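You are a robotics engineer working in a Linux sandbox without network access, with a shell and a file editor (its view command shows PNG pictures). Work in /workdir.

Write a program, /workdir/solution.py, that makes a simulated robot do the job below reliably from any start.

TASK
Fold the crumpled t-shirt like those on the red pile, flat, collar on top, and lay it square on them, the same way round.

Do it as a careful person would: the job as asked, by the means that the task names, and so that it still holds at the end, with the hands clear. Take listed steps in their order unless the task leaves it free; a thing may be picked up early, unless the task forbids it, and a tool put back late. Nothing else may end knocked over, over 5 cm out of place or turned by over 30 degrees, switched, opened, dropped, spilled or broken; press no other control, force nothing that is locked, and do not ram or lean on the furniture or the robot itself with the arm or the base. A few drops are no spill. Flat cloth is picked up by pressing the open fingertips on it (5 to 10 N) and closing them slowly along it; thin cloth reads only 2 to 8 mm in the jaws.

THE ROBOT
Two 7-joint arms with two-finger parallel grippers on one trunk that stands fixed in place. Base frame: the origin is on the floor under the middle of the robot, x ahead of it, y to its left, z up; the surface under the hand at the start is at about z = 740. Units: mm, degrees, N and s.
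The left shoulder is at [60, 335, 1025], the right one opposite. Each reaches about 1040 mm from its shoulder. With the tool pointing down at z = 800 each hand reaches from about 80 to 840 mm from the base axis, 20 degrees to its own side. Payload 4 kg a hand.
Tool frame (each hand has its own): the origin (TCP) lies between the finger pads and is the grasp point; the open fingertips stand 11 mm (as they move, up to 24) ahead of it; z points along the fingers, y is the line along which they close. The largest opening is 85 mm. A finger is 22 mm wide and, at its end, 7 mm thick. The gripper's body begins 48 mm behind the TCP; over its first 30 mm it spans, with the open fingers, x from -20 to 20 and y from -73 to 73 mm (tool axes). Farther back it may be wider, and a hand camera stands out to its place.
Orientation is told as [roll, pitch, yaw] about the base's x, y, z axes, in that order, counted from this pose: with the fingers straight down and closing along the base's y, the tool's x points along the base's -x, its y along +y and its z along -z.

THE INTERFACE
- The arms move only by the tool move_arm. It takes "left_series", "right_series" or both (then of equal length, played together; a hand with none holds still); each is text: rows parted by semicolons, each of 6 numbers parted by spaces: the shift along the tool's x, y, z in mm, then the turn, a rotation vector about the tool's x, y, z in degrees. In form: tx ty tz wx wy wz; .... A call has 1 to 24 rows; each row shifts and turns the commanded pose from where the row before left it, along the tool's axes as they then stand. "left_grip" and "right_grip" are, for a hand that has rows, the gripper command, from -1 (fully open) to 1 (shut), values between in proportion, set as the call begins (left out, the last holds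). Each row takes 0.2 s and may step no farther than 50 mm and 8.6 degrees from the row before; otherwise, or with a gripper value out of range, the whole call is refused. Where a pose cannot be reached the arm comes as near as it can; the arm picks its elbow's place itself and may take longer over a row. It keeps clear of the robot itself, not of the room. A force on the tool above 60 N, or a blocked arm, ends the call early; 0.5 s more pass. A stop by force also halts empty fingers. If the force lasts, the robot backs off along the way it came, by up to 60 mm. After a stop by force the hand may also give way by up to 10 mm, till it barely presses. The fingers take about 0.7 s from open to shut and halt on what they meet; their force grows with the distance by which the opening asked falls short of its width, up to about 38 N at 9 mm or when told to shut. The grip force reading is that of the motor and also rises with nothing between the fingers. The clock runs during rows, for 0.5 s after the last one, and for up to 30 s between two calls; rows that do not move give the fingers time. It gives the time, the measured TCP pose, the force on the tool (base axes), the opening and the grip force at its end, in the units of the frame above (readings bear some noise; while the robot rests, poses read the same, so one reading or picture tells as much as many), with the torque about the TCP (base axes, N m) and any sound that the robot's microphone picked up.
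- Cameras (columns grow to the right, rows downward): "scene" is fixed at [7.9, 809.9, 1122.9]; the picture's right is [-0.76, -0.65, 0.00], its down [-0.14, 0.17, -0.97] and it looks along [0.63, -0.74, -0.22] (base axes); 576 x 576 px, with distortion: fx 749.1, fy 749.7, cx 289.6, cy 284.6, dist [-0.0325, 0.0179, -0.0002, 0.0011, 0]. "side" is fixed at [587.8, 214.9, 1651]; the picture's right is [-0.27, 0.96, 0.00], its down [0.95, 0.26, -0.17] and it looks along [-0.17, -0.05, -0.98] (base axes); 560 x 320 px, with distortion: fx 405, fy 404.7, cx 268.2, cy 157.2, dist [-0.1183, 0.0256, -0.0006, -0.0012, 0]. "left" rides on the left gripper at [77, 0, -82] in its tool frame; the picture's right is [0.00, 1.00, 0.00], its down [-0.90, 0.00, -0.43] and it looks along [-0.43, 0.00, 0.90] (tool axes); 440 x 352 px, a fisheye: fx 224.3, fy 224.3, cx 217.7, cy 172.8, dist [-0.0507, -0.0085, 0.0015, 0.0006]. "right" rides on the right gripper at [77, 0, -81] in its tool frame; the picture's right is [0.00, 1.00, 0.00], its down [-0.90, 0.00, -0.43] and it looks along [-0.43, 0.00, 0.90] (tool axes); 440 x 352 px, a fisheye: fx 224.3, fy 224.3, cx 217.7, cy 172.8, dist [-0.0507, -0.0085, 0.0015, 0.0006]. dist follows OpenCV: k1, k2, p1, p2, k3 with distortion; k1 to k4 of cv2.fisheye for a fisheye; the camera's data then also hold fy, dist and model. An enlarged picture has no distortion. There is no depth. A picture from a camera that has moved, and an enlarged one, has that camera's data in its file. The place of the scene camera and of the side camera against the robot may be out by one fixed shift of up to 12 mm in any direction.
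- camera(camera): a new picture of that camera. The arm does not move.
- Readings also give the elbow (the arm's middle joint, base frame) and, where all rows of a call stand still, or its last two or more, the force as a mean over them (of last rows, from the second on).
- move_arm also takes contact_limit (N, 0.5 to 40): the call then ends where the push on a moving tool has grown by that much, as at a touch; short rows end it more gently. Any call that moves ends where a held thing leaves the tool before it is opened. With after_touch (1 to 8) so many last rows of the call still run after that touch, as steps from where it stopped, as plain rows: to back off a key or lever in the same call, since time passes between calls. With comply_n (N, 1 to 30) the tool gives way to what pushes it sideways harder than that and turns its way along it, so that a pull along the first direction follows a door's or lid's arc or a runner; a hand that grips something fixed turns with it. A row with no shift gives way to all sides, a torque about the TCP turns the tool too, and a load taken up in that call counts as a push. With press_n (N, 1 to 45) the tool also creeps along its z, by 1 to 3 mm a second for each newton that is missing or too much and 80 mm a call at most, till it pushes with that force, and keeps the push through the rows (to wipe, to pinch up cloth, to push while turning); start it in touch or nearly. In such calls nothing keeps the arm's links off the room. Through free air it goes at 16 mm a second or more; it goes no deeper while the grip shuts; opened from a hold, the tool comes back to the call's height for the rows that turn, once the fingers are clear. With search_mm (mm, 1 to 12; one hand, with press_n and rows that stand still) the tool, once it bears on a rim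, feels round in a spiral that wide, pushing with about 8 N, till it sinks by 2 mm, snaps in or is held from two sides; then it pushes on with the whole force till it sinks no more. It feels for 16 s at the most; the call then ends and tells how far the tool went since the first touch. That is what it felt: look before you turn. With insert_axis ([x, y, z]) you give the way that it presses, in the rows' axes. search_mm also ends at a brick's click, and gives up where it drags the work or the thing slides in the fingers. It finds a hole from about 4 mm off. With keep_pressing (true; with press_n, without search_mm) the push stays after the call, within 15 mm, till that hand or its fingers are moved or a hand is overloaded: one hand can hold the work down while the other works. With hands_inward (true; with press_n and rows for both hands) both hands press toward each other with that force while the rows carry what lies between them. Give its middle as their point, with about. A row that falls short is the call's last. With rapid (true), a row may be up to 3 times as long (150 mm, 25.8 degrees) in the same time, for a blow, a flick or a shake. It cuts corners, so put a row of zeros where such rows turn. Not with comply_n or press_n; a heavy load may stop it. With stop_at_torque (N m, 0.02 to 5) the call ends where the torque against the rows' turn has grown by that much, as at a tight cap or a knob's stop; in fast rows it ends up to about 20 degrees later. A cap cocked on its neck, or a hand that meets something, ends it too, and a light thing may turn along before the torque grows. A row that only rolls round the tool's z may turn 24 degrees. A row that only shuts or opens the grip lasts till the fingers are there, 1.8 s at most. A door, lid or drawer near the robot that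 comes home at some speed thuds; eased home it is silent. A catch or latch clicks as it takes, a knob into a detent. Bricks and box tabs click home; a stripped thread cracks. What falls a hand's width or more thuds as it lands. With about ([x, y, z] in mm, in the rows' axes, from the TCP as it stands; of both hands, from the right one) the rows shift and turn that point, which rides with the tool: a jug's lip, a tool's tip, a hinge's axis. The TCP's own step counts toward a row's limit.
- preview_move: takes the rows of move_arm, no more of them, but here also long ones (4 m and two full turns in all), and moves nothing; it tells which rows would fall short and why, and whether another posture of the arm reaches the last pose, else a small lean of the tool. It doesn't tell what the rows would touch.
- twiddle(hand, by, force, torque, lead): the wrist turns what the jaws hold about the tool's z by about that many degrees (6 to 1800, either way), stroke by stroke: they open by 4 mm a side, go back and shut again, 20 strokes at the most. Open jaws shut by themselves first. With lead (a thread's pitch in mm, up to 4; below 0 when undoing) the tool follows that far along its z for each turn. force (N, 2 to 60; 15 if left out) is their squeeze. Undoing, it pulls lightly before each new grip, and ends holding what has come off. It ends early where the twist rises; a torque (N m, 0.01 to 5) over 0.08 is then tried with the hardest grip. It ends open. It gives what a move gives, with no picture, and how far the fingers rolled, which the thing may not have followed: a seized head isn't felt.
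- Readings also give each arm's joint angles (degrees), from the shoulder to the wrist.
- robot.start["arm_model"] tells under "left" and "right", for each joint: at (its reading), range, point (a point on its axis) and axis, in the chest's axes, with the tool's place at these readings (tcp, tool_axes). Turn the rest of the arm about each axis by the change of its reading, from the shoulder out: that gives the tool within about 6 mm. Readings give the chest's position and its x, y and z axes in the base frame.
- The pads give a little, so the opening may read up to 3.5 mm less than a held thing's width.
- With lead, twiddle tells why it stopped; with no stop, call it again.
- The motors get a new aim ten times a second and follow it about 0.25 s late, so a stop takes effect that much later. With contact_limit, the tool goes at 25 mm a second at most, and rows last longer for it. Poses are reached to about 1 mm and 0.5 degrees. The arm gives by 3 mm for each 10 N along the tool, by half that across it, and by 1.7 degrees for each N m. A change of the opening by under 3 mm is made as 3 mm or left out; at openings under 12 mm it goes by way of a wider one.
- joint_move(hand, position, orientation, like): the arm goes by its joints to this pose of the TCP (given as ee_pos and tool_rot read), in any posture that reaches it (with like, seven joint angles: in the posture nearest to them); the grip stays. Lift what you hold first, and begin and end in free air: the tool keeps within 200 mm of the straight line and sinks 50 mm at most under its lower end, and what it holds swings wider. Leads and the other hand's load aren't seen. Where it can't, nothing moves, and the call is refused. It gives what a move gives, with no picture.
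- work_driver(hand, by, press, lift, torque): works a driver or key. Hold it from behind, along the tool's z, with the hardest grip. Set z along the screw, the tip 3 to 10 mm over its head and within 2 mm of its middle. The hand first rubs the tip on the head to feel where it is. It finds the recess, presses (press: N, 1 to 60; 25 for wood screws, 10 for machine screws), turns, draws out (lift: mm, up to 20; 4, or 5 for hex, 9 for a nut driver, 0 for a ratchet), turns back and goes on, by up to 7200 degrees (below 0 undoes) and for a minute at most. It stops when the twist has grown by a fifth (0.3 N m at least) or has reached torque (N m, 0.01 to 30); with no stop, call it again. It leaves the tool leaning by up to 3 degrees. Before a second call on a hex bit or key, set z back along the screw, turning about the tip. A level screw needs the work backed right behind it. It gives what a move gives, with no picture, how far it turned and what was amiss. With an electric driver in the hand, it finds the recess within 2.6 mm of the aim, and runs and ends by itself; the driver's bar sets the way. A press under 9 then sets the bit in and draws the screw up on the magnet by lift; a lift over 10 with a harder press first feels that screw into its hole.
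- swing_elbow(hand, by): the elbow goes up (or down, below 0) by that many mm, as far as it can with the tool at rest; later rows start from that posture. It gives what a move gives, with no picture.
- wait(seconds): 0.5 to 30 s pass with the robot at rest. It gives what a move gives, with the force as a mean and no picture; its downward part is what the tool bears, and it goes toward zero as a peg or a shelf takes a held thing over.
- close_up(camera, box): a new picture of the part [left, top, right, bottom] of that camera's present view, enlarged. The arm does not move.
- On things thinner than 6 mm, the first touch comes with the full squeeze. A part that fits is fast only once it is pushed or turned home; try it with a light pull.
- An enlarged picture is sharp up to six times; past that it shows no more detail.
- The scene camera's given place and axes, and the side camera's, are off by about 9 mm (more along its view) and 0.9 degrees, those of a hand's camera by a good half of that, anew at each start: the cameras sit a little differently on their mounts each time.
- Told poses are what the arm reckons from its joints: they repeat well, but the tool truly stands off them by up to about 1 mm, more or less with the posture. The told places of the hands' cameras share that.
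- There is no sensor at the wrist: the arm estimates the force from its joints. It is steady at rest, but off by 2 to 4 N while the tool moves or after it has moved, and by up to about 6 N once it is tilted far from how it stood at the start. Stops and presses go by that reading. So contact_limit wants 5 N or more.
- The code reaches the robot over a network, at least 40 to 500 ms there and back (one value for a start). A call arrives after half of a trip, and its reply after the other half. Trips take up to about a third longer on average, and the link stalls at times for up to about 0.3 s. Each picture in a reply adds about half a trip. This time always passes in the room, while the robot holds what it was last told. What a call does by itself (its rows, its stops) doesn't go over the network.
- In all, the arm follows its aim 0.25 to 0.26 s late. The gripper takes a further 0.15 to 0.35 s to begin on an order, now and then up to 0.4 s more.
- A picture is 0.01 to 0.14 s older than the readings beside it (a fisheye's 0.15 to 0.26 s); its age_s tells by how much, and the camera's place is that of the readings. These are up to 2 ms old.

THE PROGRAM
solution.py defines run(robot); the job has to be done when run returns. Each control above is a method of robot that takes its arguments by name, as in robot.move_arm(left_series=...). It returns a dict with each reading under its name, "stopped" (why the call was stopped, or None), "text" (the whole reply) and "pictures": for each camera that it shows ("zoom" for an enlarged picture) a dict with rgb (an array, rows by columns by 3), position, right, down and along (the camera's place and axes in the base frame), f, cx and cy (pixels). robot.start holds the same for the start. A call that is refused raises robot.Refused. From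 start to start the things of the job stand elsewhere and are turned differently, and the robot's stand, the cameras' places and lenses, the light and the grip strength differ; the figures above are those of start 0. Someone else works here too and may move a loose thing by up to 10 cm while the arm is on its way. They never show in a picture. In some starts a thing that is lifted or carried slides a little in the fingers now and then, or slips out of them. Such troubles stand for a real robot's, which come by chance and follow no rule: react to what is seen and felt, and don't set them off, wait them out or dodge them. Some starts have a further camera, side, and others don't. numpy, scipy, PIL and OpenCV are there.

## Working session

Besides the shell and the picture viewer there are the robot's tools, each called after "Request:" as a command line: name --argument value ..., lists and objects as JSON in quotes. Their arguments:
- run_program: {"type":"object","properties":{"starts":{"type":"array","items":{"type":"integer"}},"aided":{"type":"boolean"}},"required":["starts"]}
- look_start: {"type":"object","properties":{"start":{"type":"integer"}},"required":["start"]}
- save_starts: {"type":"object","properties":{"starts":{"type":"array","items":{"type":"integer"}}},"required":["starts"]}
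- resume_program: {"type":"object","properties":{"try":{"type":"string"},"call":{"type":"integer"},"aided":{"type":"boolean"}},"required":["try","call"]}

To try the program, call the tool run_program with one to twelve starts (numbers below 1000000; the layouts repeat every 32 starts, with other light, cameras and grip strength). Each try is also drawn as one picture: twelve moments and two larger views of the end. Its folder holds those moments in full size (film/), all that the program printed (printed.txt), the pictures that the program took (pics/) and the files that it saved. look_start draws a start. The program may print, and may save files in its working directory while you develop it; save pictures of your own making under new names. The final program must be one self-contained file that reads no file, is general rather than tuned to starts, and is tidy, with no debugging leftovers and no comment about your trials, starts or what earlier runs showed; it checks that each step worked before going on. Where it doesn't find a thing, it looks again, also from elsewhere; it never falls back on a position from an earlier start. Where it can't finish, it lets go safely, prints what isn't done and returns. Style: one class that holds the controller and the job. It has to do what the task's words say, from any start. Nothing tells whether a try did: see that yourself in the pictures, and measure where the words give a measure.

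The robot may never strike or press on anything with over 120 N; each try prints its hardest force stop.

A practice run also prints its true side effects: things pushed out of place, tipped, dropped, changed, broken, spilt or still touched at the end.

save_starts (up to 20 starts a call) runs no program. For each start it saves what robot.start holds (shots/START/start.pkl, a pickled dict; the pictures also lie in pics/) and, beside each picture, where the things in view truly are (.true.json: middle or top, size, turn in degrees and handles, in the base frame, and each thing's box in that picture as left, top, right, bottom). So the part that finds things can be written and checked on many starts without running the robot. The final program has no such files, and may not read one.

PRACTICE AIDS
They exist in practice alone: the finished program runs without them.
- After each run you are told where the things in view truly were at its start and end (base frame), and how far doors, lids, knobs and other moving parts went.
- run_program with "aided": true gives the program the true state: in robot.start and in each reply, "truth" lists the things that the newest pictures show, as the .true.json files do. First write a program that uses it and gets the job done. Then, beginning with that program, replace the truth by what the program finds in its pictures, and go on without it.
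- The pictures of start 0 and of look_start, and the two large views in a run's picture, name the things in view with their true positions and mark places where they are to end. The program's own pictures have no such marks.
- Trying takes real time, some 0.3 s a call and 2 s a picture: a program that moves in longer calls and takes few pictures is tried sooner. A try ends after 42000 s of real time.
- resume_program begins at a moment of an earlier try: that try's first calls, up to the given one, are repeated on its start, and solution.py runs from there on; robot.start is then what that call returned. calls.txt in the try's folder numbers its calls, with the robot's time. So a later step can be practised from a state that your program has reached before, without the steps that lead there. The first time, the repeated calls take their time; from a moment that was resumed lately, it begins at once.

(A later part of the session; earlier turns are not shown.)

View /workdir/dev/v.png

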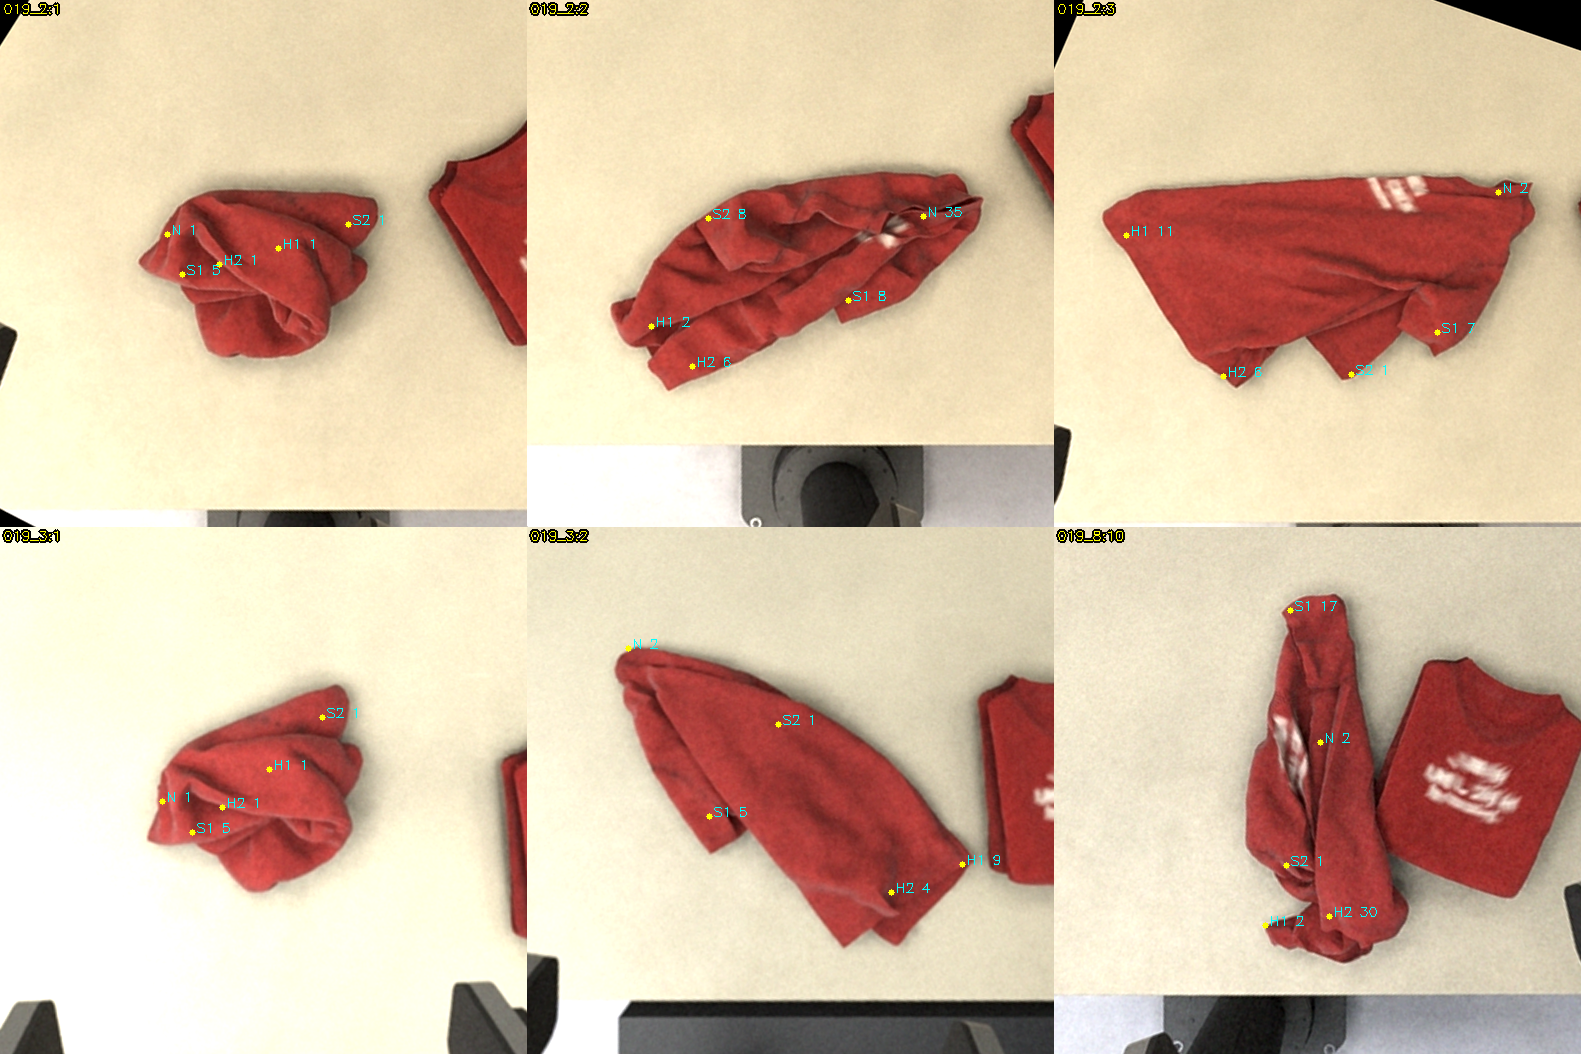

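```bash
cd /workdir; ls; ls dev dev/src; wc -l dev/src/*.py; cat dev/src/a_head.py
```

```text
__pycache__
dev
pics
runs
shots
solution.py
start0
dev:
E.pkl
base0.py
base1.py
ed.py
exp.py
exp011.py
exp012.py
exp013.py
exp015.py
fin.py
geo.py
kin.py
lay.py
lg.py
lib.py
mk.sh
mont.py
ov0.png
ov1.png
ov2.png
ov2.py
ov3.png
overview.py
seq.py
show.sh
sm.sh
src
src016
src_old
st.py
t.py
t2.py
tab.png
v.png
v1.png
zs.py

dev/src:
a_head.py
b_see.py
c_ctl.py
d_job.py
e_job.py
y_dev.py
  230 dev/src/a_head.py
  239 dev/src/b_see.py
  370 dev/src/c_ctl.py
  180 dev/src/d_job.py
  153 dev/src/e_job.py
   58 dev/src/y_dev.py
 1230 total
"""Folds a crumpled t-shirt like those on the pile and lays it square on them.

The shirt is hung up and laid out again until it lies flat with its print up. Then both sides
are tucked under, and it is picked up across its middle, which halves it, and laid on the pile.

A hand pose is six numbers: the place of the fingertips, then yaw (the side that the hand's
camera is on), pitch (about the closing line) and roll, in degrees. A frame is a place on the
table and a heading; its coordinates run to the left of that heading and back against it.
"""
import itertools
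from contextlib import suppress

import cv2
import numpy as np
from scipy import ndimage, optimize
from scipy.spatial.transform import Rotation

HANDS = ("left", "right")
OTHER = {"left": "right", "right": "left"}
SIDE = {"left": 1, "right": -1}
TABLE = 740.0


# Plane geometry

def unit(degrees):
    a = np.radians(degrees)
    return np.stack([np.cos(a), np.sin(a)], -1)


def heading(v):
    return np.degrees(np.arctan2(v[..., 1], v[..., 0]))


def wrap(degrees, period=360):
    return (degrees + period / 2) % period - period / 2


def length(v):
    return np.linalg.norm(v, axis=-1)


def place(frame, points):
    """A frame's coordinates as places on the table."""
    points = np.asarray(points, float)
    return frame[..., :2] + points[..., :1] * unit(frame[..., 2] + 90) - points[..., 1:2] * unit(frame[..., 2])


def within(frame, points):
    """Places on the table in a frame's coordinates."""
    return (points - frame[:2]) @ np.stack([unit(frame[2] + 90), -unit(frame[2])], -1)


def alike(frames, frame):
    return (length(frames[:, :2] - frame[:2]) < 70) & (np.abs(wrap(frames[:, 2] - frame[2])) < 15)


def box_distance(points, low, high):
    """The distance of points from a box, negative inside it."""
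    beyond = np.maximum(low - points, points - high)
    return length(np.maximum(beyond, 0)) + np.minimum(beyond.max(-1), 0)


def mirrored(half):
    half = np.array(half, float)
    return np.vstack([half, np.c_[-half[::-1, 0], half[::-1, 1:]]])


def resample(polygon, spacing):
    ring = np.vstack([polygon, polygon[:1]])
    run = np.r_[0, np.cumsum(length(np.diff(ring, axis=0)))]
    at = np.linspace(0, run[-1], int(run[-1] / spacing), endpoint=False)
    return np.stack([np.interp(at, run, ring[:, k]) for k in (0, 1)], -1)


# The arms

SHOULDER = {"left": np.array([60.0, 335.0, 1025.0]), "right": np.array([60.0, -335.0, 1025.0])}
UPPER_ARM, FOREARM, HAND_LENGTH, FINGERTIP = 420.0, 315.0, 309.5, 24.0
# Balls that cover a hand, the fingers last: place in the tool's axes, and radius.
HAND_BALLS = np.array([(0, 0, -245, 46), (0, 0, -185, 46), (0, 0, -130, 44), (0, 35, -70, 32),
                       (0, -35, -70, 32), (77, 0, -90, 28), (58, 22, -175, 26),
                       (58, -22, -175, 26), (0, 0, -10, 22)], float)
RADII = np.r_[55, 62, 68, 62, 56, 52, 50, HAND_BALLS[:, 3]]
MOST_STRAIN = 4
# The degrees by which yaw, pitch and roll may readily differ at each pose of a lay.
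NEAT_GIVE = np.array([(20, 40, 10), (12, 40, 0), (25, 40, 30), (25, 50, 40), (25, 50, 40), (20, 40, 30),
                      (15, 30, 15), (30, 40, 40)], float)
LOOSE_GIVE = np.array([(30, 40, 10), (25, 40, 0), (50, 40, 30)] + [(90, 50, 50)] * 3 + [(90, 35, 30), (90, 40, 40)], float)


def tip_offset(axes):
    """From the TCP to the point under the fingertips that is level with their lowest edge."""
    offset = FINGERTIP * axes[..., 2]
    offset[..., 2] -= 11 * np.abs(axes[..., 2, 0]) + 4 * np.abs(axes[..., 2, 1])
    return offset


def tool_frame(pose):
    """The TCP and the tool's axes (as columns) of one hand pose or of many."""
    pose = np.asarray(pose, float)
    angles = pose[..., [3, 5, 4]].reshape(-1, 3) * [1, 1, -1]
    axes = Rotation.from_euler("ZXY", angles, degrees=True).as_matrix() * [1, -1, -1]
    axes = axes.reshape(pose.shape[:-1] + (3, 3))
    return pose[..., :3] - tip_offset(axes), axes


def arm_model(hand, pose, clearance):
    """Ball centres along an arm, and by how far it is past its own limits and the room's."""
    tcp, axes = tool_frame(pose)
    shoulder = SHOULDER[hand]
    wrist = tcp - HAND_LENGTH * axes[..., 2]
    reach = length(wrist - shoulder)
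    out = (wrist - shoulder) / reach[..., None]
    span = np.clip(reach, 200, UPPER_ARM + FOREARM - 2)[..., None]
    along = (UPPER_ARM ** 2 - FOREARM ** 2 + span ** 2) / (2 * span)
    up = np.array([0, 0, 1.0]) - out * out[..., 2:]
    elbow = shoulder + along * out + np.sqrt(UPPER_ARM ** 2 - along ** 2) * up / length(up)[..., None]
    links = [shoulder + t * (elbow - shoulder) for t in (0.35, 0.7, 1)]
    links += [elbow + t * (wrist - elbow) for t in (0.25, 0.5, 0.75, 1)]
    palm = tcp[..., None, :] + HAND_BALLS[:, :3] @ np.swapaxes(axes, -1, -2)
    forearm = (wrist - elbow) / length(wrist - elbow)[..., None]
    bend = np.degrees(np.arccos(np.clip((forearm * axes[..., 2]).sum(-1), -1, 1)))
    twist = np.abs(wrap(pose[..., 3] - heading(pose[..., :2] - shoulder[:2])))
    lean = np.degrees(np.arccos(np.clip(-axes[..., 2, 2], -1, 1)))
    balls = np.concatenate([np.stack(links, -2), palm], -2)
    crowded = (RADII + 10 - clearance(balls))[..., :-1].max(-1)
    excess = np.stack([(reach - 720) / 2, (300 - reach) / 4, (bend - 106) / 1.5,
                       (twist - 125) / 4, (lean - 65) / 5, crowded / 1.2], -1)
    return balls, np.maximum(excess, 0)


def strain(poses, clearance):
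    """By how far both arms are past their limits or too near each other, at each pose."""
    (left, a), (right, b) = (arm_model(hand, poses[hand], clearance) for hand in HANDS)
    square = ((left ** 2).sum(-1)[..., :, None] + (right ** 2).sum(-1)[..., None, :]
              - 2 * left @ np.swapaxes(right, -1, -2))
    gap = np.sqrt(np.maximum(square, 1)) - RADII[:, None] - RADII
    return np.concatenate([a, b, np.maximum(25 - gap.min(-1), 0) / 4], -1)


def ease(wanted, give, clearance, rounds=12):
    """Turns the hands as little as needed for both arms to follow their tracks.

    wanted and give hold, for each hand, poses and the degrees by which each angle may
    readily differ. Returns the poses, the cost of the changes and the strain that is left.
    """
    base = np.stack([wanted[hand] for hand in HANDS])
    base[..., 3] = np.unwrap(base[..., 3], period=360)
    scale = np.stack([give[hand] for hand in HANDS])
    free = np.flatnonzero(scale > 0)

    def poses_at(x):
        change = np.zeros((len(x), scale.size))
        change[:, free] = x
        change = change.reshape((-1,) + scale.shape) * scale
        return base + np.concatenate([0 * change, change], -1), change

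    def strain_along(poses):
        between = [poses[:, :, :-1] + t * np.diff(poses, axis=2) for t in (1 / 3, 2 / 3)]
        return strain(dict(zip(HANDS, np.swapaxes(np.concatenate([poses] + between, 2), 0, 1))), clearance)

    def residuals(x):
        poses, change = poses_at(x)
        drift = np.diff(change, axis=2) / [30, 18, 30]
        return np.hstack([x, drift.reshape(len(x), -1), strain_along(poses).reshape(len(x), -1)])

    x = np.zeros(len(free))
    for _ in range(rounds):
        r = residuals(x + np.vstack([0 * x, 1e-3 * np.eye(len(x))]))
        jacobian = (r[1:] - r[0]).T / 1e-3
        step = -np.linalg.solve(jacobian.T @ jacobian, jacobian.T @ r[0])
        tries = x + np.array([0, 0.05, 0.15, 0.35, 0.65, 1])[:, None] * step
        costs = (residuals(tries) ** 2).sum(1)
        x = tries[costs.argmin()]
        if costs.min() > 0.995 * costs[0]:
            break
    poses = poses_at(x[None])[0]
    return dict(zip(HANDS, poses[0])), float(costs.min()), float(strain_along(poses).max())


def turned_round(track):
    """The same track with the hand's camera on the other side."""
    return np.asarray(track, float) * [1, 1, 1, 1, -1, -1] + [0, 0, 0, 180, 0, 0]


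def effort_table(heights, yaws):
    """How hard places are to reach, by their distance from the shoulder, height and the hand's yaw."""
    far, high, yaw, lean = np.meshgrid(np.arange(0, 1400, 20), heights, yaws, np.arange(-47, 70, 5), indexing="ij")
    poses = np.stack([60 + far, 335 + 0 * far, TABLE + high, yaw, lean, 0 * far], -1).astype(float)
    excess = arm_model("left", poses, lambda points: points[..., 2] - TABLE)[1]
    return np.minimum((lean / 30) ** 2 + (excess ** 2).sum(-1) / 4, 300).min(-1).squeeze()


CARRY_EFFORT, PINCH_EFFORT = effort_table(np.arange(0, 640, 20), [0]), effort_table([0], np.arange(0, 91, 10))


def effort(tips, yaws=None):
    """A quick estimate of how hard it is to have the given hands at these places and heights.

    With yaws, they are to pinch there, and so can lean in one direction only.
    """
    total = 0
    for hand, tip in tips.items():
        arm = tip[..., :2] - SHOULDER[hand][:2]
        table, index = CARRY_EFFORT, tip[..., 2] / 20
        if yaws is not None:
            table, index = PINCH_EFFORT, np.abs(wrap(yaws[hand] - heading(arm), 180)) / 10
        total += ndimage.map_coordinates(table, [length(arm) / 20, index], order=1, mode="nearest")
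        if OTHER[hand] in tips:
            other = tips[OTHER[hand]][..., :2] - SHOULDER[hand][:2]
            beside = SIDE[hand] * (other[..., 0] * arm[..., 1] - other[..., 1] * arm[..., 0]) / length(arm)
            before = np.clip((length(arm) - length(other)) / 150, 0, 1)
            total += (before * np.maximum(150 + 0.1 * tip[..., 2] - beside, 0) / 35) ** 2
    return total


def shared_effort(frames, points, yaw=None):
    """The effort of two points of each frame, for both ways to share them out; yaw is the frame's own."""
    tips = np.swapaxes(raised(frames, points), 0, 1)
    yaws = None if yaw is None else dict.fromkeys(HANDS, frames[:, 2] + yaw)
    return np.array([effort(dict(zip(order, tips)), yaws) for order in (HANDS, HANDS[::-1])])


def raised(frames, points):
    """Points given as two frame coordinates and a height, in each of many frames."""
    points = np.asarray(points, float)
    flat = place(frames[:, None], points)
    return np.dstack([flat, np.broadcast_to(points[:, 2], flat.shape[:2])])
```

```bash
cd /workdir; cat dev/src/b_see.py
```

```text
# The shirt, in a frame at its collar

HALF_OUTLINE = np.array([(0, 12), (25, 10), (51, 0), (75, 15), (130, 41), (185, 69), (243, 104),
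                         (196, 180), (160, 178), (157, 435)], float)
OUTLINE = mirrored(HALF_OUTLINE)
HALF_BODY, SHIRT_LENGTH = HALF_OUTLINE[-1]
SLEEVE_TIP, PRINT_MIDDLE = HALF_OUTLINE[6], np.array([0.0, 128.0])


def tucked(points, left, right):
    """Outline points as they lie once the sides beyond these two lines are folded away."""
    x = np.clip(points[:, 0], right, left)
    top = np.interp(np.abs(x), *HALF_OUTLINE[:7].T)
    return np.stack([x, np.maximum(points[:, 1], top)], -1)


def packet_outline(width, depth):
    """The outline of a folded shirt."""
    shoulder = (width / 2, np.interp(width / 2, *HALF_OUTLINE[:7].T))
    return mirrored([*HALF_OUTLINE[:4], shoulder, (width / 2, depth - 6), (width / 2 - 6, depth)])


# Pictures. Top views have GRID millimetres a pixel, x up and y to the left, from this corner.

GRID, CORNER, VIEW_SHAPE = 2.0, np.array([1100.0, 1100.0]), (500, 1050)


def to_table(cells):
    return CORNER - GRID * np.asarray(cells, float)


def to_cells(points):
    return (CORNER - np.asarray(points, float)) / GRID


VIEW_POINTS = to_table(np.moveaxis(np.indices(VIEW_SHAPE), 0, -1))


def project(picture, points):
    """Pixels of points in the base frame; those out of sight get negative ones."""
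    d = points - np.asarray(picture["position"])
    x, y, z = (d @ np.asarray(picture[axis]) for axis in ("right", "down", "along"))
    if picture.get("model") == "fisheye":
        radius = np.hypot(x, y) + 1e-9
        angle = np.arctan2(radius, z)
        scale = angle * np.polyval([*picture["dist"][::-1], 1], angle ** 2) / radius
        hidden = angle > 1.3
    else:
        scale, hidden = 1 / np.maximum(z, 1e-6), z <= 0
    pixels = np.stack([x * scale * picture["f"] + picture["cx"],
                       y * scale * picture.get("fy", picture["f"]) + picture["cy"]], -1)
    pixels[hidden] = -1e4
    return pixels


def top_view(picture, height):
    """The picture as it falls on a level plane; black where it shows nothing."""
    pixels = project(picture, np.dstack([VIEW_POINTS, np.full(VIEW_SHAPE, height)])).astype(np.float32)
    return cv2.remap(np.ascontiguousarray(picture["rgb"]), pixels[..., 0], pixels[..., 1], cv2.INTER_LINEAR)


def regions(mask, least):
    """The connected parts of a mask that cover so many square millimetres, the largest first."""
    labels, count = ndimage.label(mask)
    sizes = np.bincount(labels.ravel(), minlength=count + 1)[1:] * GRID ** 2
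    return [labels == k + 1 for k in np.argsort(-sizes) if sizes[k] >= least]


def area(mask):
    return mask.sum() * GRID ** 2


def middle(mask):
    return VIEW_POINTS[mask].mean(0)


def filled(polygon):
    mask = np.zeros(VIEW_SHAPE, np.uint8)
    cv2.fillPoly(mask, [np.round(to_cells(polygon)[:, ::-1] * 16).astype(np.int32)], 1, shift=4)
    return mask > 0


def grown(mask, by):
    return cv2.distanceTransform((~mask).astype(np.uint8), cv2.DIST_L2, 5) <= by / GRID


def contour(mask):
    """The outer edge of a mask's largest part, anticlockwise, in steps of 4 mm."""
    found = cv2.findContours(mask.astype(np.uint8), cv2.RETR_EXTERNAL, cv2.CHAIN_APPROX_NONE)[0]
    points = to_table(max(found, key=cv2.contourArea)[:, 0, ::-1])
    points = ndimage.gaussian_filter1d(points, 1, axis=0, mode="wrap")
    return resample(points if cv2.contourArea(points.astype(np.float32), True) > 0 else points[::-1], 4)


def edge_distance(mask):
    """A function that gives the distance of table points from the mask's edge, negative inside."""
    inside = mask.astype(np.uint8)
    field = cv2.distanceTransform(1 - inside, cv2.DIST_L2, 5) - cv2.distanceTransform(inside, cv2.DIST_L2, 5)
    field = GRID * (field - np.sign(field) / 2)
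    return lambda points: ndimage.map_coordinates(field, np.moveaxis(to_cells(points), -1, 0), order=1, mode="nearest")


def red_mask(image):
    r, g, b = np.moveaxis(cv2.GaussianBlur(image.astype(np.float32), (0, 0), 0.8), -1, 0)
    return (r > 1.55 * g + 5) & (r > 1.4 * b + 5)


def cloth_and_print(view):
    """Where a top view shows cloth, and where the white print on it."""
    red = red_mask(view)
    holes = ndimage.binary_fill_holes(red) & ~red
    for gap in regions(holes, 5000):
        holes &= ~gap
    bright = view[..., 1] > (1.7 * np.median(view[..., 1][red]) if red.any() else 0)
    return red | holes, holes & bright


def find_edge(views, inside, axis, sign, span):
    """The coordinate at which the table ends, going from a point on it along one base axis.

    span is the range of the other coordinate over which the edge is looked for.
    """
    first, last = np.sort((CORNER[1 - axis] - np.array(span)) / GRID).astype(int)
    steps = []
    for view in views:
        shade = np.log(cv2.GaussianBlur(view.astype(np.float32), (0, 0), 1.5) + 8)
        step = np.abs(np.roll(shade, 4, axis) - np.roll(shade, -4, axis)).max(-1)
        steps.append(np.where(grown(red_mask(view), 40) | grown(view.max(-1) == 0, 16), 0, step))
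    profile = np.percentile(np.moveaxis(np.max(steps, 0), axis, 0)[:, max(first, 0):last], 30, axis=1)
    cells = np.arange(int(to_cells(inside)[axis]), 4 if sign > 0 else len(profile) - 5, -sign)
    found = np.flatnonzero(profile[cells] > 0.06)
    cells = cells[found[0]:found[0] + 9] if len(found) else cells[-1:]
    return CORNER[axis] - GRID * cells[profile[cells].argmax()]


def mount_errors(sightings):
    """How each hand's camera truly sits, from views of one point.

    A sighting is a hand, its tool's axes, its camera's told place and a point on the line of
    sight. Returns a shift and a turn for each hand, the point, and the largest misfit.
    """
    spread = np.array([3, 3, 3, 0.3, 0.3, 0.3])

    def misfit(p):
        errors = []
        for hand, axes, position, seen in sightings:
            mount = p[3:].reshape(2, 6)[HANDS.index(hand)] * spread
            ray = Rotation.from_rotvec(axes @ mount[3:], degrees=True).apply(seen - position)
            errors += list(np.cross(p[:3] - position - axes @ mount[:3], ray / length(ray)))
        return np.r_[errors, p[3:]]

    fit = optimize.least_squares(misfit, np.r_[sightings[0][3], np.zeros(12)])
    return dict(zip(HANDS, fit.x[3:].reshape(2, 6) * spread)), fit.x[:3], np.abs(fit.fun[:-12]).max()


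def robust_fit(misfit, start):
    """Fits a frame and further lengths, heeding outliers less and less."""
    for scale in (12, 3):
        start = optimize.least_squares(misfit, start, loss="cauchy", f_scale=scale,
                                       x_scale=[1, 1, 0.3] + [1] * (len(start) - 3)).x
    return start


def fit_packet(mask, centre, headings):
    """Frame, width and depth of the folded shirt round that place, and the fit's mean error."""
    distance, size = edge_distance(mask), np.array([180.0, 220.0])
    points = resample(packet_outline(*size), 6)

    def misfit(p):
        return np.r_[distance(place(p[:3], points * p[3:] / size)), 0.3 * (p[3:] - size)]

    fits = [robust_fit(misfit, np.r_[centre + size[1] / 2 * unit(a), a, size]) for a in headings]
    return min(((p[:3], p[3:], np.minimum(np.abs(misfit(p)), 8).mean()) for p in fits), key=lambda fit: fit[2])


def find_pile(view, near=None):
    """The best fit of a folded shirt round any print in the view (or near a place), or None."""
    cloth, white = cloth_and_print(view)
    prints = [middle(part & white) for part in regions(grown(white, 12), 3000)]
    fits = [fit_packet(cloth, centre, range(0, 360, 45)) for centre in prints
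            if near is None or length(centre - near) < 170]
    return min((fit for fit in fits if fit[2] < 4), key=lambda fit: fit[2], default=None)


def fit_outline(mask, frame, lines, visible):
    """Fits the shirt's outline to the mask; lines holds the fold line of each tucked side.

    Returns the frame, the lines, and the outline's visible points with their errors.
    """
    distance, points = edge_distance(mask), resample(OUTLINE, 8)

    def outline(p):
        limit = {1: 999, -1: 999, **dict(zip(lines, p[3:]))}
        return tucked(points, limit[1], -limit[-1])

    def misfit(p):
        return distance(place(p[:3], outline(p))) * weight

    p = np.r_[frame, list(lines.values())]
    seen = visible(place(p[:3], outline(p)))
    weight = seen * np.where(np.abs(outline(p)[:, 0]) > HALF_BODY + 8, 0.4, 1)
    p = robust_fit(misfit, p)
    return p[:3], dict(zip(lines, p[3:])), outline(p)[seen], distance(place(p[:3], outline(p)))[seen]


def corners(edge):
    """The indices of a contour's outward corners, and by how many degrees it turns at each point."""
    turn = wrap(heading(np.roll(edge, -9, 0) - edge) - heading(edge - np.roll(edge, 9, 0)))
    return np.flatnonzero((turn > 45) & (turn == ndimage.maximum_filter1d(turn, 15, mode="wrap"))), turn


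def find_hem(mask):
    """The hem's corners, the shirt's left one first, if it lies stretched out; else None."""
    edge, distance = contour(mask), edge_distance(mask)
    best, found = 1.0, None
    for i, j in itertools.permutations(corners(edge)[0], 2):
        width, up = length(edge[j] - edge[i]), heading(edge[j] - edge[i]) + 90
        if 250 < width < 340 and (j - i) % len(edge) * 4 < 1.25 * width:
            bow = distance(np.linspace(edge[i], edge[j], 24)[2:-2])
            sides = [edge[(i - 32) % len(edge)] - edge[(i - 8) % len(edge)],
                     edge[(j + 32) % len(edge)] - edge[(j + 8) % len(edge)]]
            slant = np.abs(wrap(heading(np.array(sides)) - up)).max()
            score = max(bow.max() / 18, -bow.min() / 22, slant / 22, abs(width - 2 * HALF_BODY) / 64)
            if score < best:
                best, found = score, (edge[i], edge[j])
    return found


def find_pinch(mask, tip, yaws=range(0, 180, 15)):
    """For each hand, place and yaw of the pinch nearest to a tip that has both fingertips on the cloth."""
    offsets = np.stack(np.meshgrid(*[np.arange(-90, 91, 3)] * 2, yaws), -1).reshape(-1, 3)
    frames = offsets + np.r_[tip, 0]
    fingers = place(frames[:, None], mirrored([(19, -8), (19, 8)]))
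    cost = length(offsets[:, :2]) + 2 * np.maximum(edge_distance(mask)(fingers) + 4, 0).sum(-1)
    places = np.c_[frames[:, :2], np.zeros(len(frames))]
    return {hand: frames[(cost + np.minimum(3 * effort({hand: places}, {hand: frames[:, 2]}), 25)).argmin()]
            for hand in HANDS}
```

```bash
cd /workdir; cat dev/src/c_ctl.py
```

```text
class Trouble(Exception):
    """A step didn't go as planned."""


class OutOfReach(Trouble):
    """The arms can't follow a plan."""


class ShirtFolder:
    """The controller of both arms, and the job."""

    def __init__(self, robot):
        self.robot = robot
        self.state = dict(robot.start)
        self.mounts = {hand: np.zeros(6) for hand in HANDS}
        self.edges = np.array([[150.0, -350.0], [950.0, 450.0]])
        self.pile, self.pile_size, self.pile_top = None, None, TABLE + 36
        self.shirt_place = None
        self.last_lay, self.shunned = np.zeros(3), []
        self.random = np.random.default_rng(0)

    # The room

    @property
    def pile_middle(self):
        return place(self.pile, (0, self.pile_size[1] / 2))

    def pile_distance(self, points):
        """The distance of places on the table from the pile, negative on it."""
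        half, depth = self.pile_size[0] / 2 + 8, self.pile_size[1] + 8
        return box_distance(within(self.pile, points), np.array([-half, -8]), np.array([half, depth]))

    def table_margin(self, points):
        return -box_distance(points, *self.edges)

    def clearance(self, points):
        """The distance of points from the table, the pile and what may stand round the table."""
        x, y, z = np.moveaxis(points, -1, 0)
        (_, right), (far, left) = self.edges
        free = np.minimum.reduce([z - TABLE, far - x, left + 220 - y, y - right + 220])
        if self.pile is None:
            return free
        return np.minimum(free, np.hypot(np.maximum(self.pile_distance(points[..., :2]), 0),
                                         np.maximum(z - self.pile_top - 6, 0)))

    # Moving the arms

    def call(self, control, **arguments):
        try:
            reply = getattr(self.robot, control)(**arguments)
        except self.robot.Refused as refusal:
            raise Trouble(f"{control} was refused: {refusal}") from None
        self.state.update(reply)
        return reply

    def axes(self, hand):
        return Rotation.from_euler("xyz", self.state[hand + "_tool_rot"], degrees=True).as_matrix() * [-1, 1, -1]

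    def pose(self, hand):
        axes = self.axes(hand)
        yaw, roll, pitch = Rotation.from_matrix(axes * [1, -1, -1]).as_euler("ZXY", degrees=True)
        return np.r_[self.state[hand + "_ee_pos"] + tip_offset(axes), yaw, -pitch, roll]

    def holds(self, hand):
        return 0.7 < self.state[hand + "_width"] < 18

    def rows_for(self, tracks, step, turn):
        """The poses, row by row, that take the hands along their tracks together."""
        stops = {}
        for hand, track in tracks.items():
            stops[hand] = np.vstack([self.pose(hand), track])
            out = heading(stops[hand][:, :2] - SHOULDER[hand][:2])
            stops[hand][:, 3] = out + wrap(stops[hand][:, 3] - out)
        stops = np.stack(list(stops.values()), 1)
        rows = []
        for a, b in zip(stops, stops[1:]):
            for count in itertools.count(1):
                poses = np.linspace(a, b, count + 1)
                tcp, axes = tool_frame(poses)
                cosine = ((axes[1:] * axes[:-1]).sum((-1, -2)) - 1) / 2
                if length(np.diff(tcp, axis=0)).max() <= step and cosine.min() >= np.cos(np.radians(turn)):
                    break
            rows += list(poses[1:])
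        return dict(zip(tracks, np.swapaxes(rows, 0, 1)))

    def series(self, rows):
        """These poses as the steps that move_arm takes."""
        arguments = {}
        for hand, poses in rows.items():
            tcp, axes = tool_frame(np.vstack([self.pose(hand), poses]))
            back = np.swapaxes(axes[:-1], 1, 2)
            shifts = (back @ np.diff(tcp, axis=0)[..., None])[..., 0]
            turns = Rotation.from_matrix(back @ axes[1:]).as_rotvec(degrees=True)
            arguments[hand + "_series"] = ";".join(" ".join(f"{v:.3f}" for v in row) for row in np.hstack([shifts, turns]))
        return arguments

    def rehearse(self, tracks):
        """Makes sure that the arms, as they stand, can follow these tracks."""
        for step in (150, 250, 500):
            rows = self.rows_for(tracks, step, step / 6)
            if len(next(iter(rows.values()))) <= 24:
                break
        if "fall short" in self.call("preview_move", **self.series(rows))["text"]:
            raise OutOfReach("the arms would fall short")

    def move(self, tracks, step=45, opening=None, rest=0, **options):
        """Takes the hands through their poses. Returns whether a touch (contact_limit) ended it."""
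        if step > 50:
            options["rapid"] = True
        if opening is not None:
            options.update({hand + "_grip": 1 - 2 * opening / 85 for hand in tracks})
        while True:
            rows = self.rows_for(tracks, step, 22 if step > 50 else 7.5)
            rows = {hand: np.vstack([poses] + [poses[-1:]] * rest) for hand, poses in rows.items()}
            part = {hand: poses[:24] for hand, poses in rows.items()}
            stopped = self.call("move_arm", **self.series(part), **options)["stopped"]
            if stopped and "contact_limit" in options and "as was asked" in stopped:
                return True
            if stopped:
                raise Trouble(f"the arm {stopped}")
            for hand, poses in part.items():
                if length(self.pose(hand)[:3] - poses[-1, :3]) > 16:
                    raise OutOfReach(f"the {hand} hand fell short")
            tracks, rest = {hand: poses[24:] for hand, poses in rows.items()}, 0
            if not len(next(iter(tracks.values()))):
                return False

    def grip(self, hands, opening):
        self.call("move_arm", **{hand + "_series": "0 0 0 0 0 0" for hand in hands},
                  **{hand + "_grip": 1 - 2 * opening / 85 for hand in hands})

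    def parked(self, hand):
        y = np.clip(SIDE[hand] * 620, self.edges[0, 1] - 80, self.edges[1, 1] + 80)
        return np.array([430, y, TABLE + 280, SIDE[hand] * 30, 0, 0], float)

    def eased(self, tracks, give):
        """Tracks turned as far as reach and clearance demand, their cost and the strain left.

        A hand without a track is taken to be parked.
        """
        count = len(next(iter(tracks.values())))
        wanted = {hand: np.array(tracks.get(hand, [self.parked(hand)] * count), float) for hand in HANDS}
        gives = {hand: np.broadcast_to(give, (count, 3)) * float(hand in tracks) for hand in HANDS}
        poses, cost, left = ease(wanted, gives, self.clearance)
        return {hand: poses[hand] for hand in tracks}, cost, left

    def best_plan(self, tracks, give):
        """Like eased, with each hand's camera on the side that suits the arms best."""
        plans = [(None, np.inf, np.inf)]
        for flips in itertools.product((False, True), repeat=len(tracks)):
            wanted = {hand: turned_round(track) if flip else np.array(track, float)
                      for (hand, track), flip in zip(tracks.items(), flips)}
            twist = [np.abs(wrap(w[:, 3] - heading(w[:, :2] - SHOULDER[hand][:2]))).max()
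                     for hand, w in wanted.items()]
            if max(twist) < 170:
                poses, cost, left = self.eased(wanted, give)
                plans.append((poses, cost + sum(twist) / 200, left))
        return min(plans, key=lambda plan: plan[1])

    def shared_plan(self, tracks, give):
        """The best plan for two tracks, whichever hand takes which, and the strain left in it."""
        plan, _, left = min((self.best_plan(dict(zip(order, tracks)), give) for order in (HANDS, HANDS[::-1])),
                            key=lambda plan: plan[1])
        return plan, left

    def travel(self, goals, **options):
        """A quick move through free air; a hand without a goal is parked."""
        goals = {hand: goals.get(hand, self.parked(hand)) for hand in HANDS}
        tracks = self.rows_for({hand: [pose] for hand, pose in goals.items()}, 250, 50)
        count = len(tracks["left"])
        tracks = self.eased(tracks, np.full((count, 3), 25.0))[0]
        self.move(tracks, step=135, **options)

    def bearing(self, hand, pose):
        return heading(pose[:2] - SHOULDER[hand][:2])

    def wound_up(self, hand):
        """Whether an arm's first joint has turned far away from its hand, and so toward its stop."""
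        return abs(self.state[hand + "_joint angles"][0] + SIDE[hand] * self.bearing(hand, self.pose(hand))) > 70

    def unwind(self, hand, pose):
        """Takes an arm to a pose by its joints, into the posture with the elbow up."""
        tcp, axes = tool_frame(pose)
        turn = Rotation.from_matrix(axes * [-1, 1, -1]).as_euler("xyz", degrees=True)
        out = self.bearing(hand, pose)
        self.call("joint_move", hand=hand, position=tcp.tolist(), orientation=turn.tolist(),
                  like=[float(-SIDE[hand] * out), 10, 0, 80, 0, 80, float(SIDE[hand] * wrap(out - pose[3]))])

    def rise(self, hands):
        """Lifts those of these hands that are low."""
        for hand in hands:
            if self.pose(hand)[2] < TABLE + 120:
                with suppress(Trouble):
                    self.move({hand: [np.r_[self.pose(hand)[:2], TABLE + 150, self.pose(hand)[3:]]]})

    def park(self):
        """Takes both hands aside, with the arms in their plain posture."""
        try:
            self.travel({})
        except OutOfReach:
            self.rise(HANDS)
        for hand in HANDS:
            if self.wound_up(hand) or length(self.pose(hand)[:3] - self.parked(hand)[:3]) > 40:
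                self.unwind(hand, self.parked(hand))

    # Handling cloth. A plan holds each hand's poses: over the pinch, at the pinch, those that
    # carry the cloth, and one that leads away after it is let go.

    def touch_down(self, poses):
        """Lowers the hands to their poses, each of them stopping early where it meets something."""
        if self.move({hand: [pose] for hand, pose in poses.items()}, step=10, contact_limit=13):
            for hand, pose in poses.items():
                if len(poses) > 1 and self.state[hand + "_ft_force"][2] < 8:
                    self.touch_down({hand: pose})

    def pinch(self, plan, opening):
        """Presses the open fingertips on the cloth and closes them; once more, deeper, on a miss."""
        self.park()
        self.travel({hand: poses[0] for hand, poses in plan.items()}, opening=opening)
        self.rehearse({hand: poses[1:-1] for hand, poses in plan.items()})
        empty = list(plan)
        for deeper, above in ((0, 54), (1.5, 20)):
            self.move({hand: [plan[hand][1] + [0, 0, above, 0, 0, 0]] for hand in empty}, opening=opening)
            self.touch_down({hand: plan[hand][1] - [0, 0, deeper, 0, 0, 0] for hand in empty})
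            self.grip(empty, 0)
            empty = [hand for hand in plan if not self.holds(hand)]
            if not empty:
                return
        self.grip(plan, opening)
        raise Trouble("a pinch missed the cloth")

    def lay_down(self, tracks, step, release):
        """Follows the tracks, gently to their last pose but one, lets go there and leaves by the last."""
        self.move({hand: poses[:-2] for hand, poses in tracks.items()}, step=step)
        self.move({hand: poses[-2:-1] for hand, poses in tracks.items()}, contact_limit=15)
        self.grip(tracks, release)
        try:
            self.move({hand: poses[-1:] for hand, poses in tracks.items()})
        except OutOfReach:
            self.rise(tracks)

    def carry(self, plan, opening, step, release):
        self.pinch(plan, opening)
        self.lay_down({hand: poses[2:] for hand, poses in plan.items()}, step, release)

    # Looking

    def picture(self, hand, box=None):
        """A picture from a hand's camera, or a part of it enlarged, with the camera's true place."""
        if box is None:
            picture = dict(self.call("camera", camera=hand)["pictures"][hand])
        else:
            picture = dict(self.call("close_up", camera=hand, box=box)["pictures"]["zoom"])
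        axes, mount = self.axes(hand), self.mounts[hand]
        picture["position"] = picture["position"] + axes @ mount[:3]
        for axis in ("right", "down", "along"):
            picture[axis] = Rotation.from_rotvec(axes @ mount[3:], degrees=True).apply(picture[axis])
        return picture

    def look(self, centre, half, hand=None, turn=0):
        """Holds a hand over a place; returns its camera's whole picture and that place enlarged."""
        hand = hand or ("left" if centre[1] > 0 else "right")
        out = self.bearing(hand, centre)
        back = max(45, length(centre - SHOULDER[hand][:2]) - 580)
        lean = np.degrees(np.arctan2(back - 45, 520)) * unit(turn)
        pose = np.r_[centre - back * unit(out), TABLE + 440, out + turn, 18 + lean[0], -lean[1]]
        try:
            self.travel({hand: pose}, opening=85, rest=2)
        except OutOfReach:
            self.park()
            self.travel({hand: pose}, opening=85, rest=2)
        whole = self.picture(hand)
        rim = project(whole, np.c_[centre + half * unit(np.arange(0, 360, 30)), np.full(12, TABLE)])
        size = whole["rgb"].shape[1::-1]
        box = np.r_[np.clip(rim.min(0), 0, size), np.clip(rim.max(0), 0, size)]
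        return whole, self.picture(hand, [int(v) for v in box])

    def survey(self):
        """Finds the pile, the table's edges and, roughly, the shirt."""
        for hand in HANDS:
            self.unwind(hand, np.array([400, SIDE[hand] * 280, TABLE + 450, 0, 28, 0], float))
        self.call("wait", seconds=0.5)
        pictures = {hand: self.picture(hand) for hand in HANDS}
        elsewhere = (self.look(np.array([550.0, y]), 300)[0] for y in (-250, 250, 1, 550))
        for group in itertools.chain([pictures.values()], ([picture] for picture in elsewhere)):
            fits = [fit for fit in (find_pile(top_view(picture, self.pile_top)) for picture in group) if fit]
            if fits:
                break
        else:
            raise Trouble("the pile wasn't found")
        self.pile, self.pile_size, _ = min(fits, key=lambda fit: fit[2])
        views, centre = {hand: top_view(picture, TABLE) for hand, picture in pictures.items()}, self.pile_middle
        ends = [find_edge([views[hand]], centre, 1, SIDE[hand], centre[0] + [-80, 250]) for hand in HANDS[::-1]]
        self.edges = np.c_[[find_edge(views.values(), centre, 0, sign, ends) for sign in (-1, 1)], ends]
        self.calibrate()
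        self.shirt_place = self.shirt_hint(pictures.values())

    def calibrate(self):
        """Finds how the hands' cameras sit, and the pile's height, from views of its print."""
        for _ in range(3):
            self.measure_pile()
            near_pile = self.pile_distance(VIEW_POINTS) < 0
            sightings = []
            for hand, turn in itertools.product(HANDS, (-70, 0, 70)):
                picture = self.look(self.pile_middle, 170, hand, turn)[1]
                white = cloth_and_print(top_view(picture, self.pile_top))[1] & near_pile
                if area(white) > 500:
                    sightings.append((hand, self.axes(hand), picture["position"], np.r_[middle(white), self.pile_top]))
            if len(sightings) > 4:
                mounts, point, misfit = mount_errors(sightings)
                if misfit < 2.5:
                    self.mounts, self.pile_top = mounts, point[2]
                    break
        self.measure_pile()

    def measure_pile(self):
        """Brings the pile's frame and size up to date from straight above."""
        for hand, half in ((None, 190), (None, 300), ("left", 300), ("right", 300)):
            fit = find_pile(top_view(self.look(self.pile_middle, half, hand)[1], self.pile_top), self.pile_middle)
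            if fit:
                before = self.pile_middle
                self.pile, self.pile_size, _ = fit
                if length(self.pile_middle - before) < 40:
                    return
        if not fit:
            raise Trouble("the pile isn't to be seen")

    def pile_shadow(self, picture):
        """What the pile covers in a picture's top view of the table."""
        foot = place(self.pile, packet_outline(*self.pile_size))
        eye = picture["position"]
        top = eye[:2] + (foot - eye[:2]) * (eye[2] - TABLE) / (eye[2] - self.pile_top)
        return grown(filled(cv2.convexHull(np.vstack([foot, top]).astype(np.float32))[:, 0]), 14)

    def loose_cloth(self, picture):
        """The largest piece of cloth beside the pile in a picture (or None), and the print in it."""
        cloth, white = cloth_and_print(top_view(picture, TABLE + 3))
        cloth &= ~self.pile_shadow(picture) & (self.table_margin(VIEW_POINTS) > -100)
        parts = regions(ndimage.binary_opening(cloth, iterations=2), 6000)
        if not parts:
            return None, white
        shirt = regions(cloth & grown(parts[0], 10), 0)[0]
        return shirt, white & shirt

    def shirt_hint(self, pictures):
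        """About where these pictures show the shirt, or None."""
        found = [mask for mask in (self.loose_cloth(picture)[0] for picture in pictures) if mask is not None]
        return middle(max(found, key=area)) if found else None

    def see_shirt(self):
        """The shirt's mask and its print in a top view, seen from straight above."""
        elsewhere = [np.array([self.edges[0, 0] + 330, y]) for y in np.linspace(*self.edges[:, 1], 6)[1:-1]]
        pile_checked = False
        for _ in range(8):
            if self.shirt_place is None and not elsewhere:
                break
            centre = elsewhere.pop(0) if self.shirt_place is None else self.shirt_place
            whole, enlarged = self.look(centre, 320)
            fit = find_pile(top_view(whole, self.pile_top), self.pile_middle)
            if not pile_checked and fit and length(place(fit[0], (0, fit[1][1] / 2)) - self.pile_middle) > 30:
                self.measure_pile()
                pile_checked = True
            self.shirt_place = self.shirt_hint([whole])
            shirt, white = self.loose_cloth(enlarged)
            if shirt is not None and self.shirt_place is not None and length(self.shirt_place - centre) < 130:
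                if not (grown(shirt, 5) & (top_view(enlarged, TABLE + 3).max(-1) == 0)).any():
                    return shirt, white
        raise Trouble("the shirt wasn't found on the table")
```

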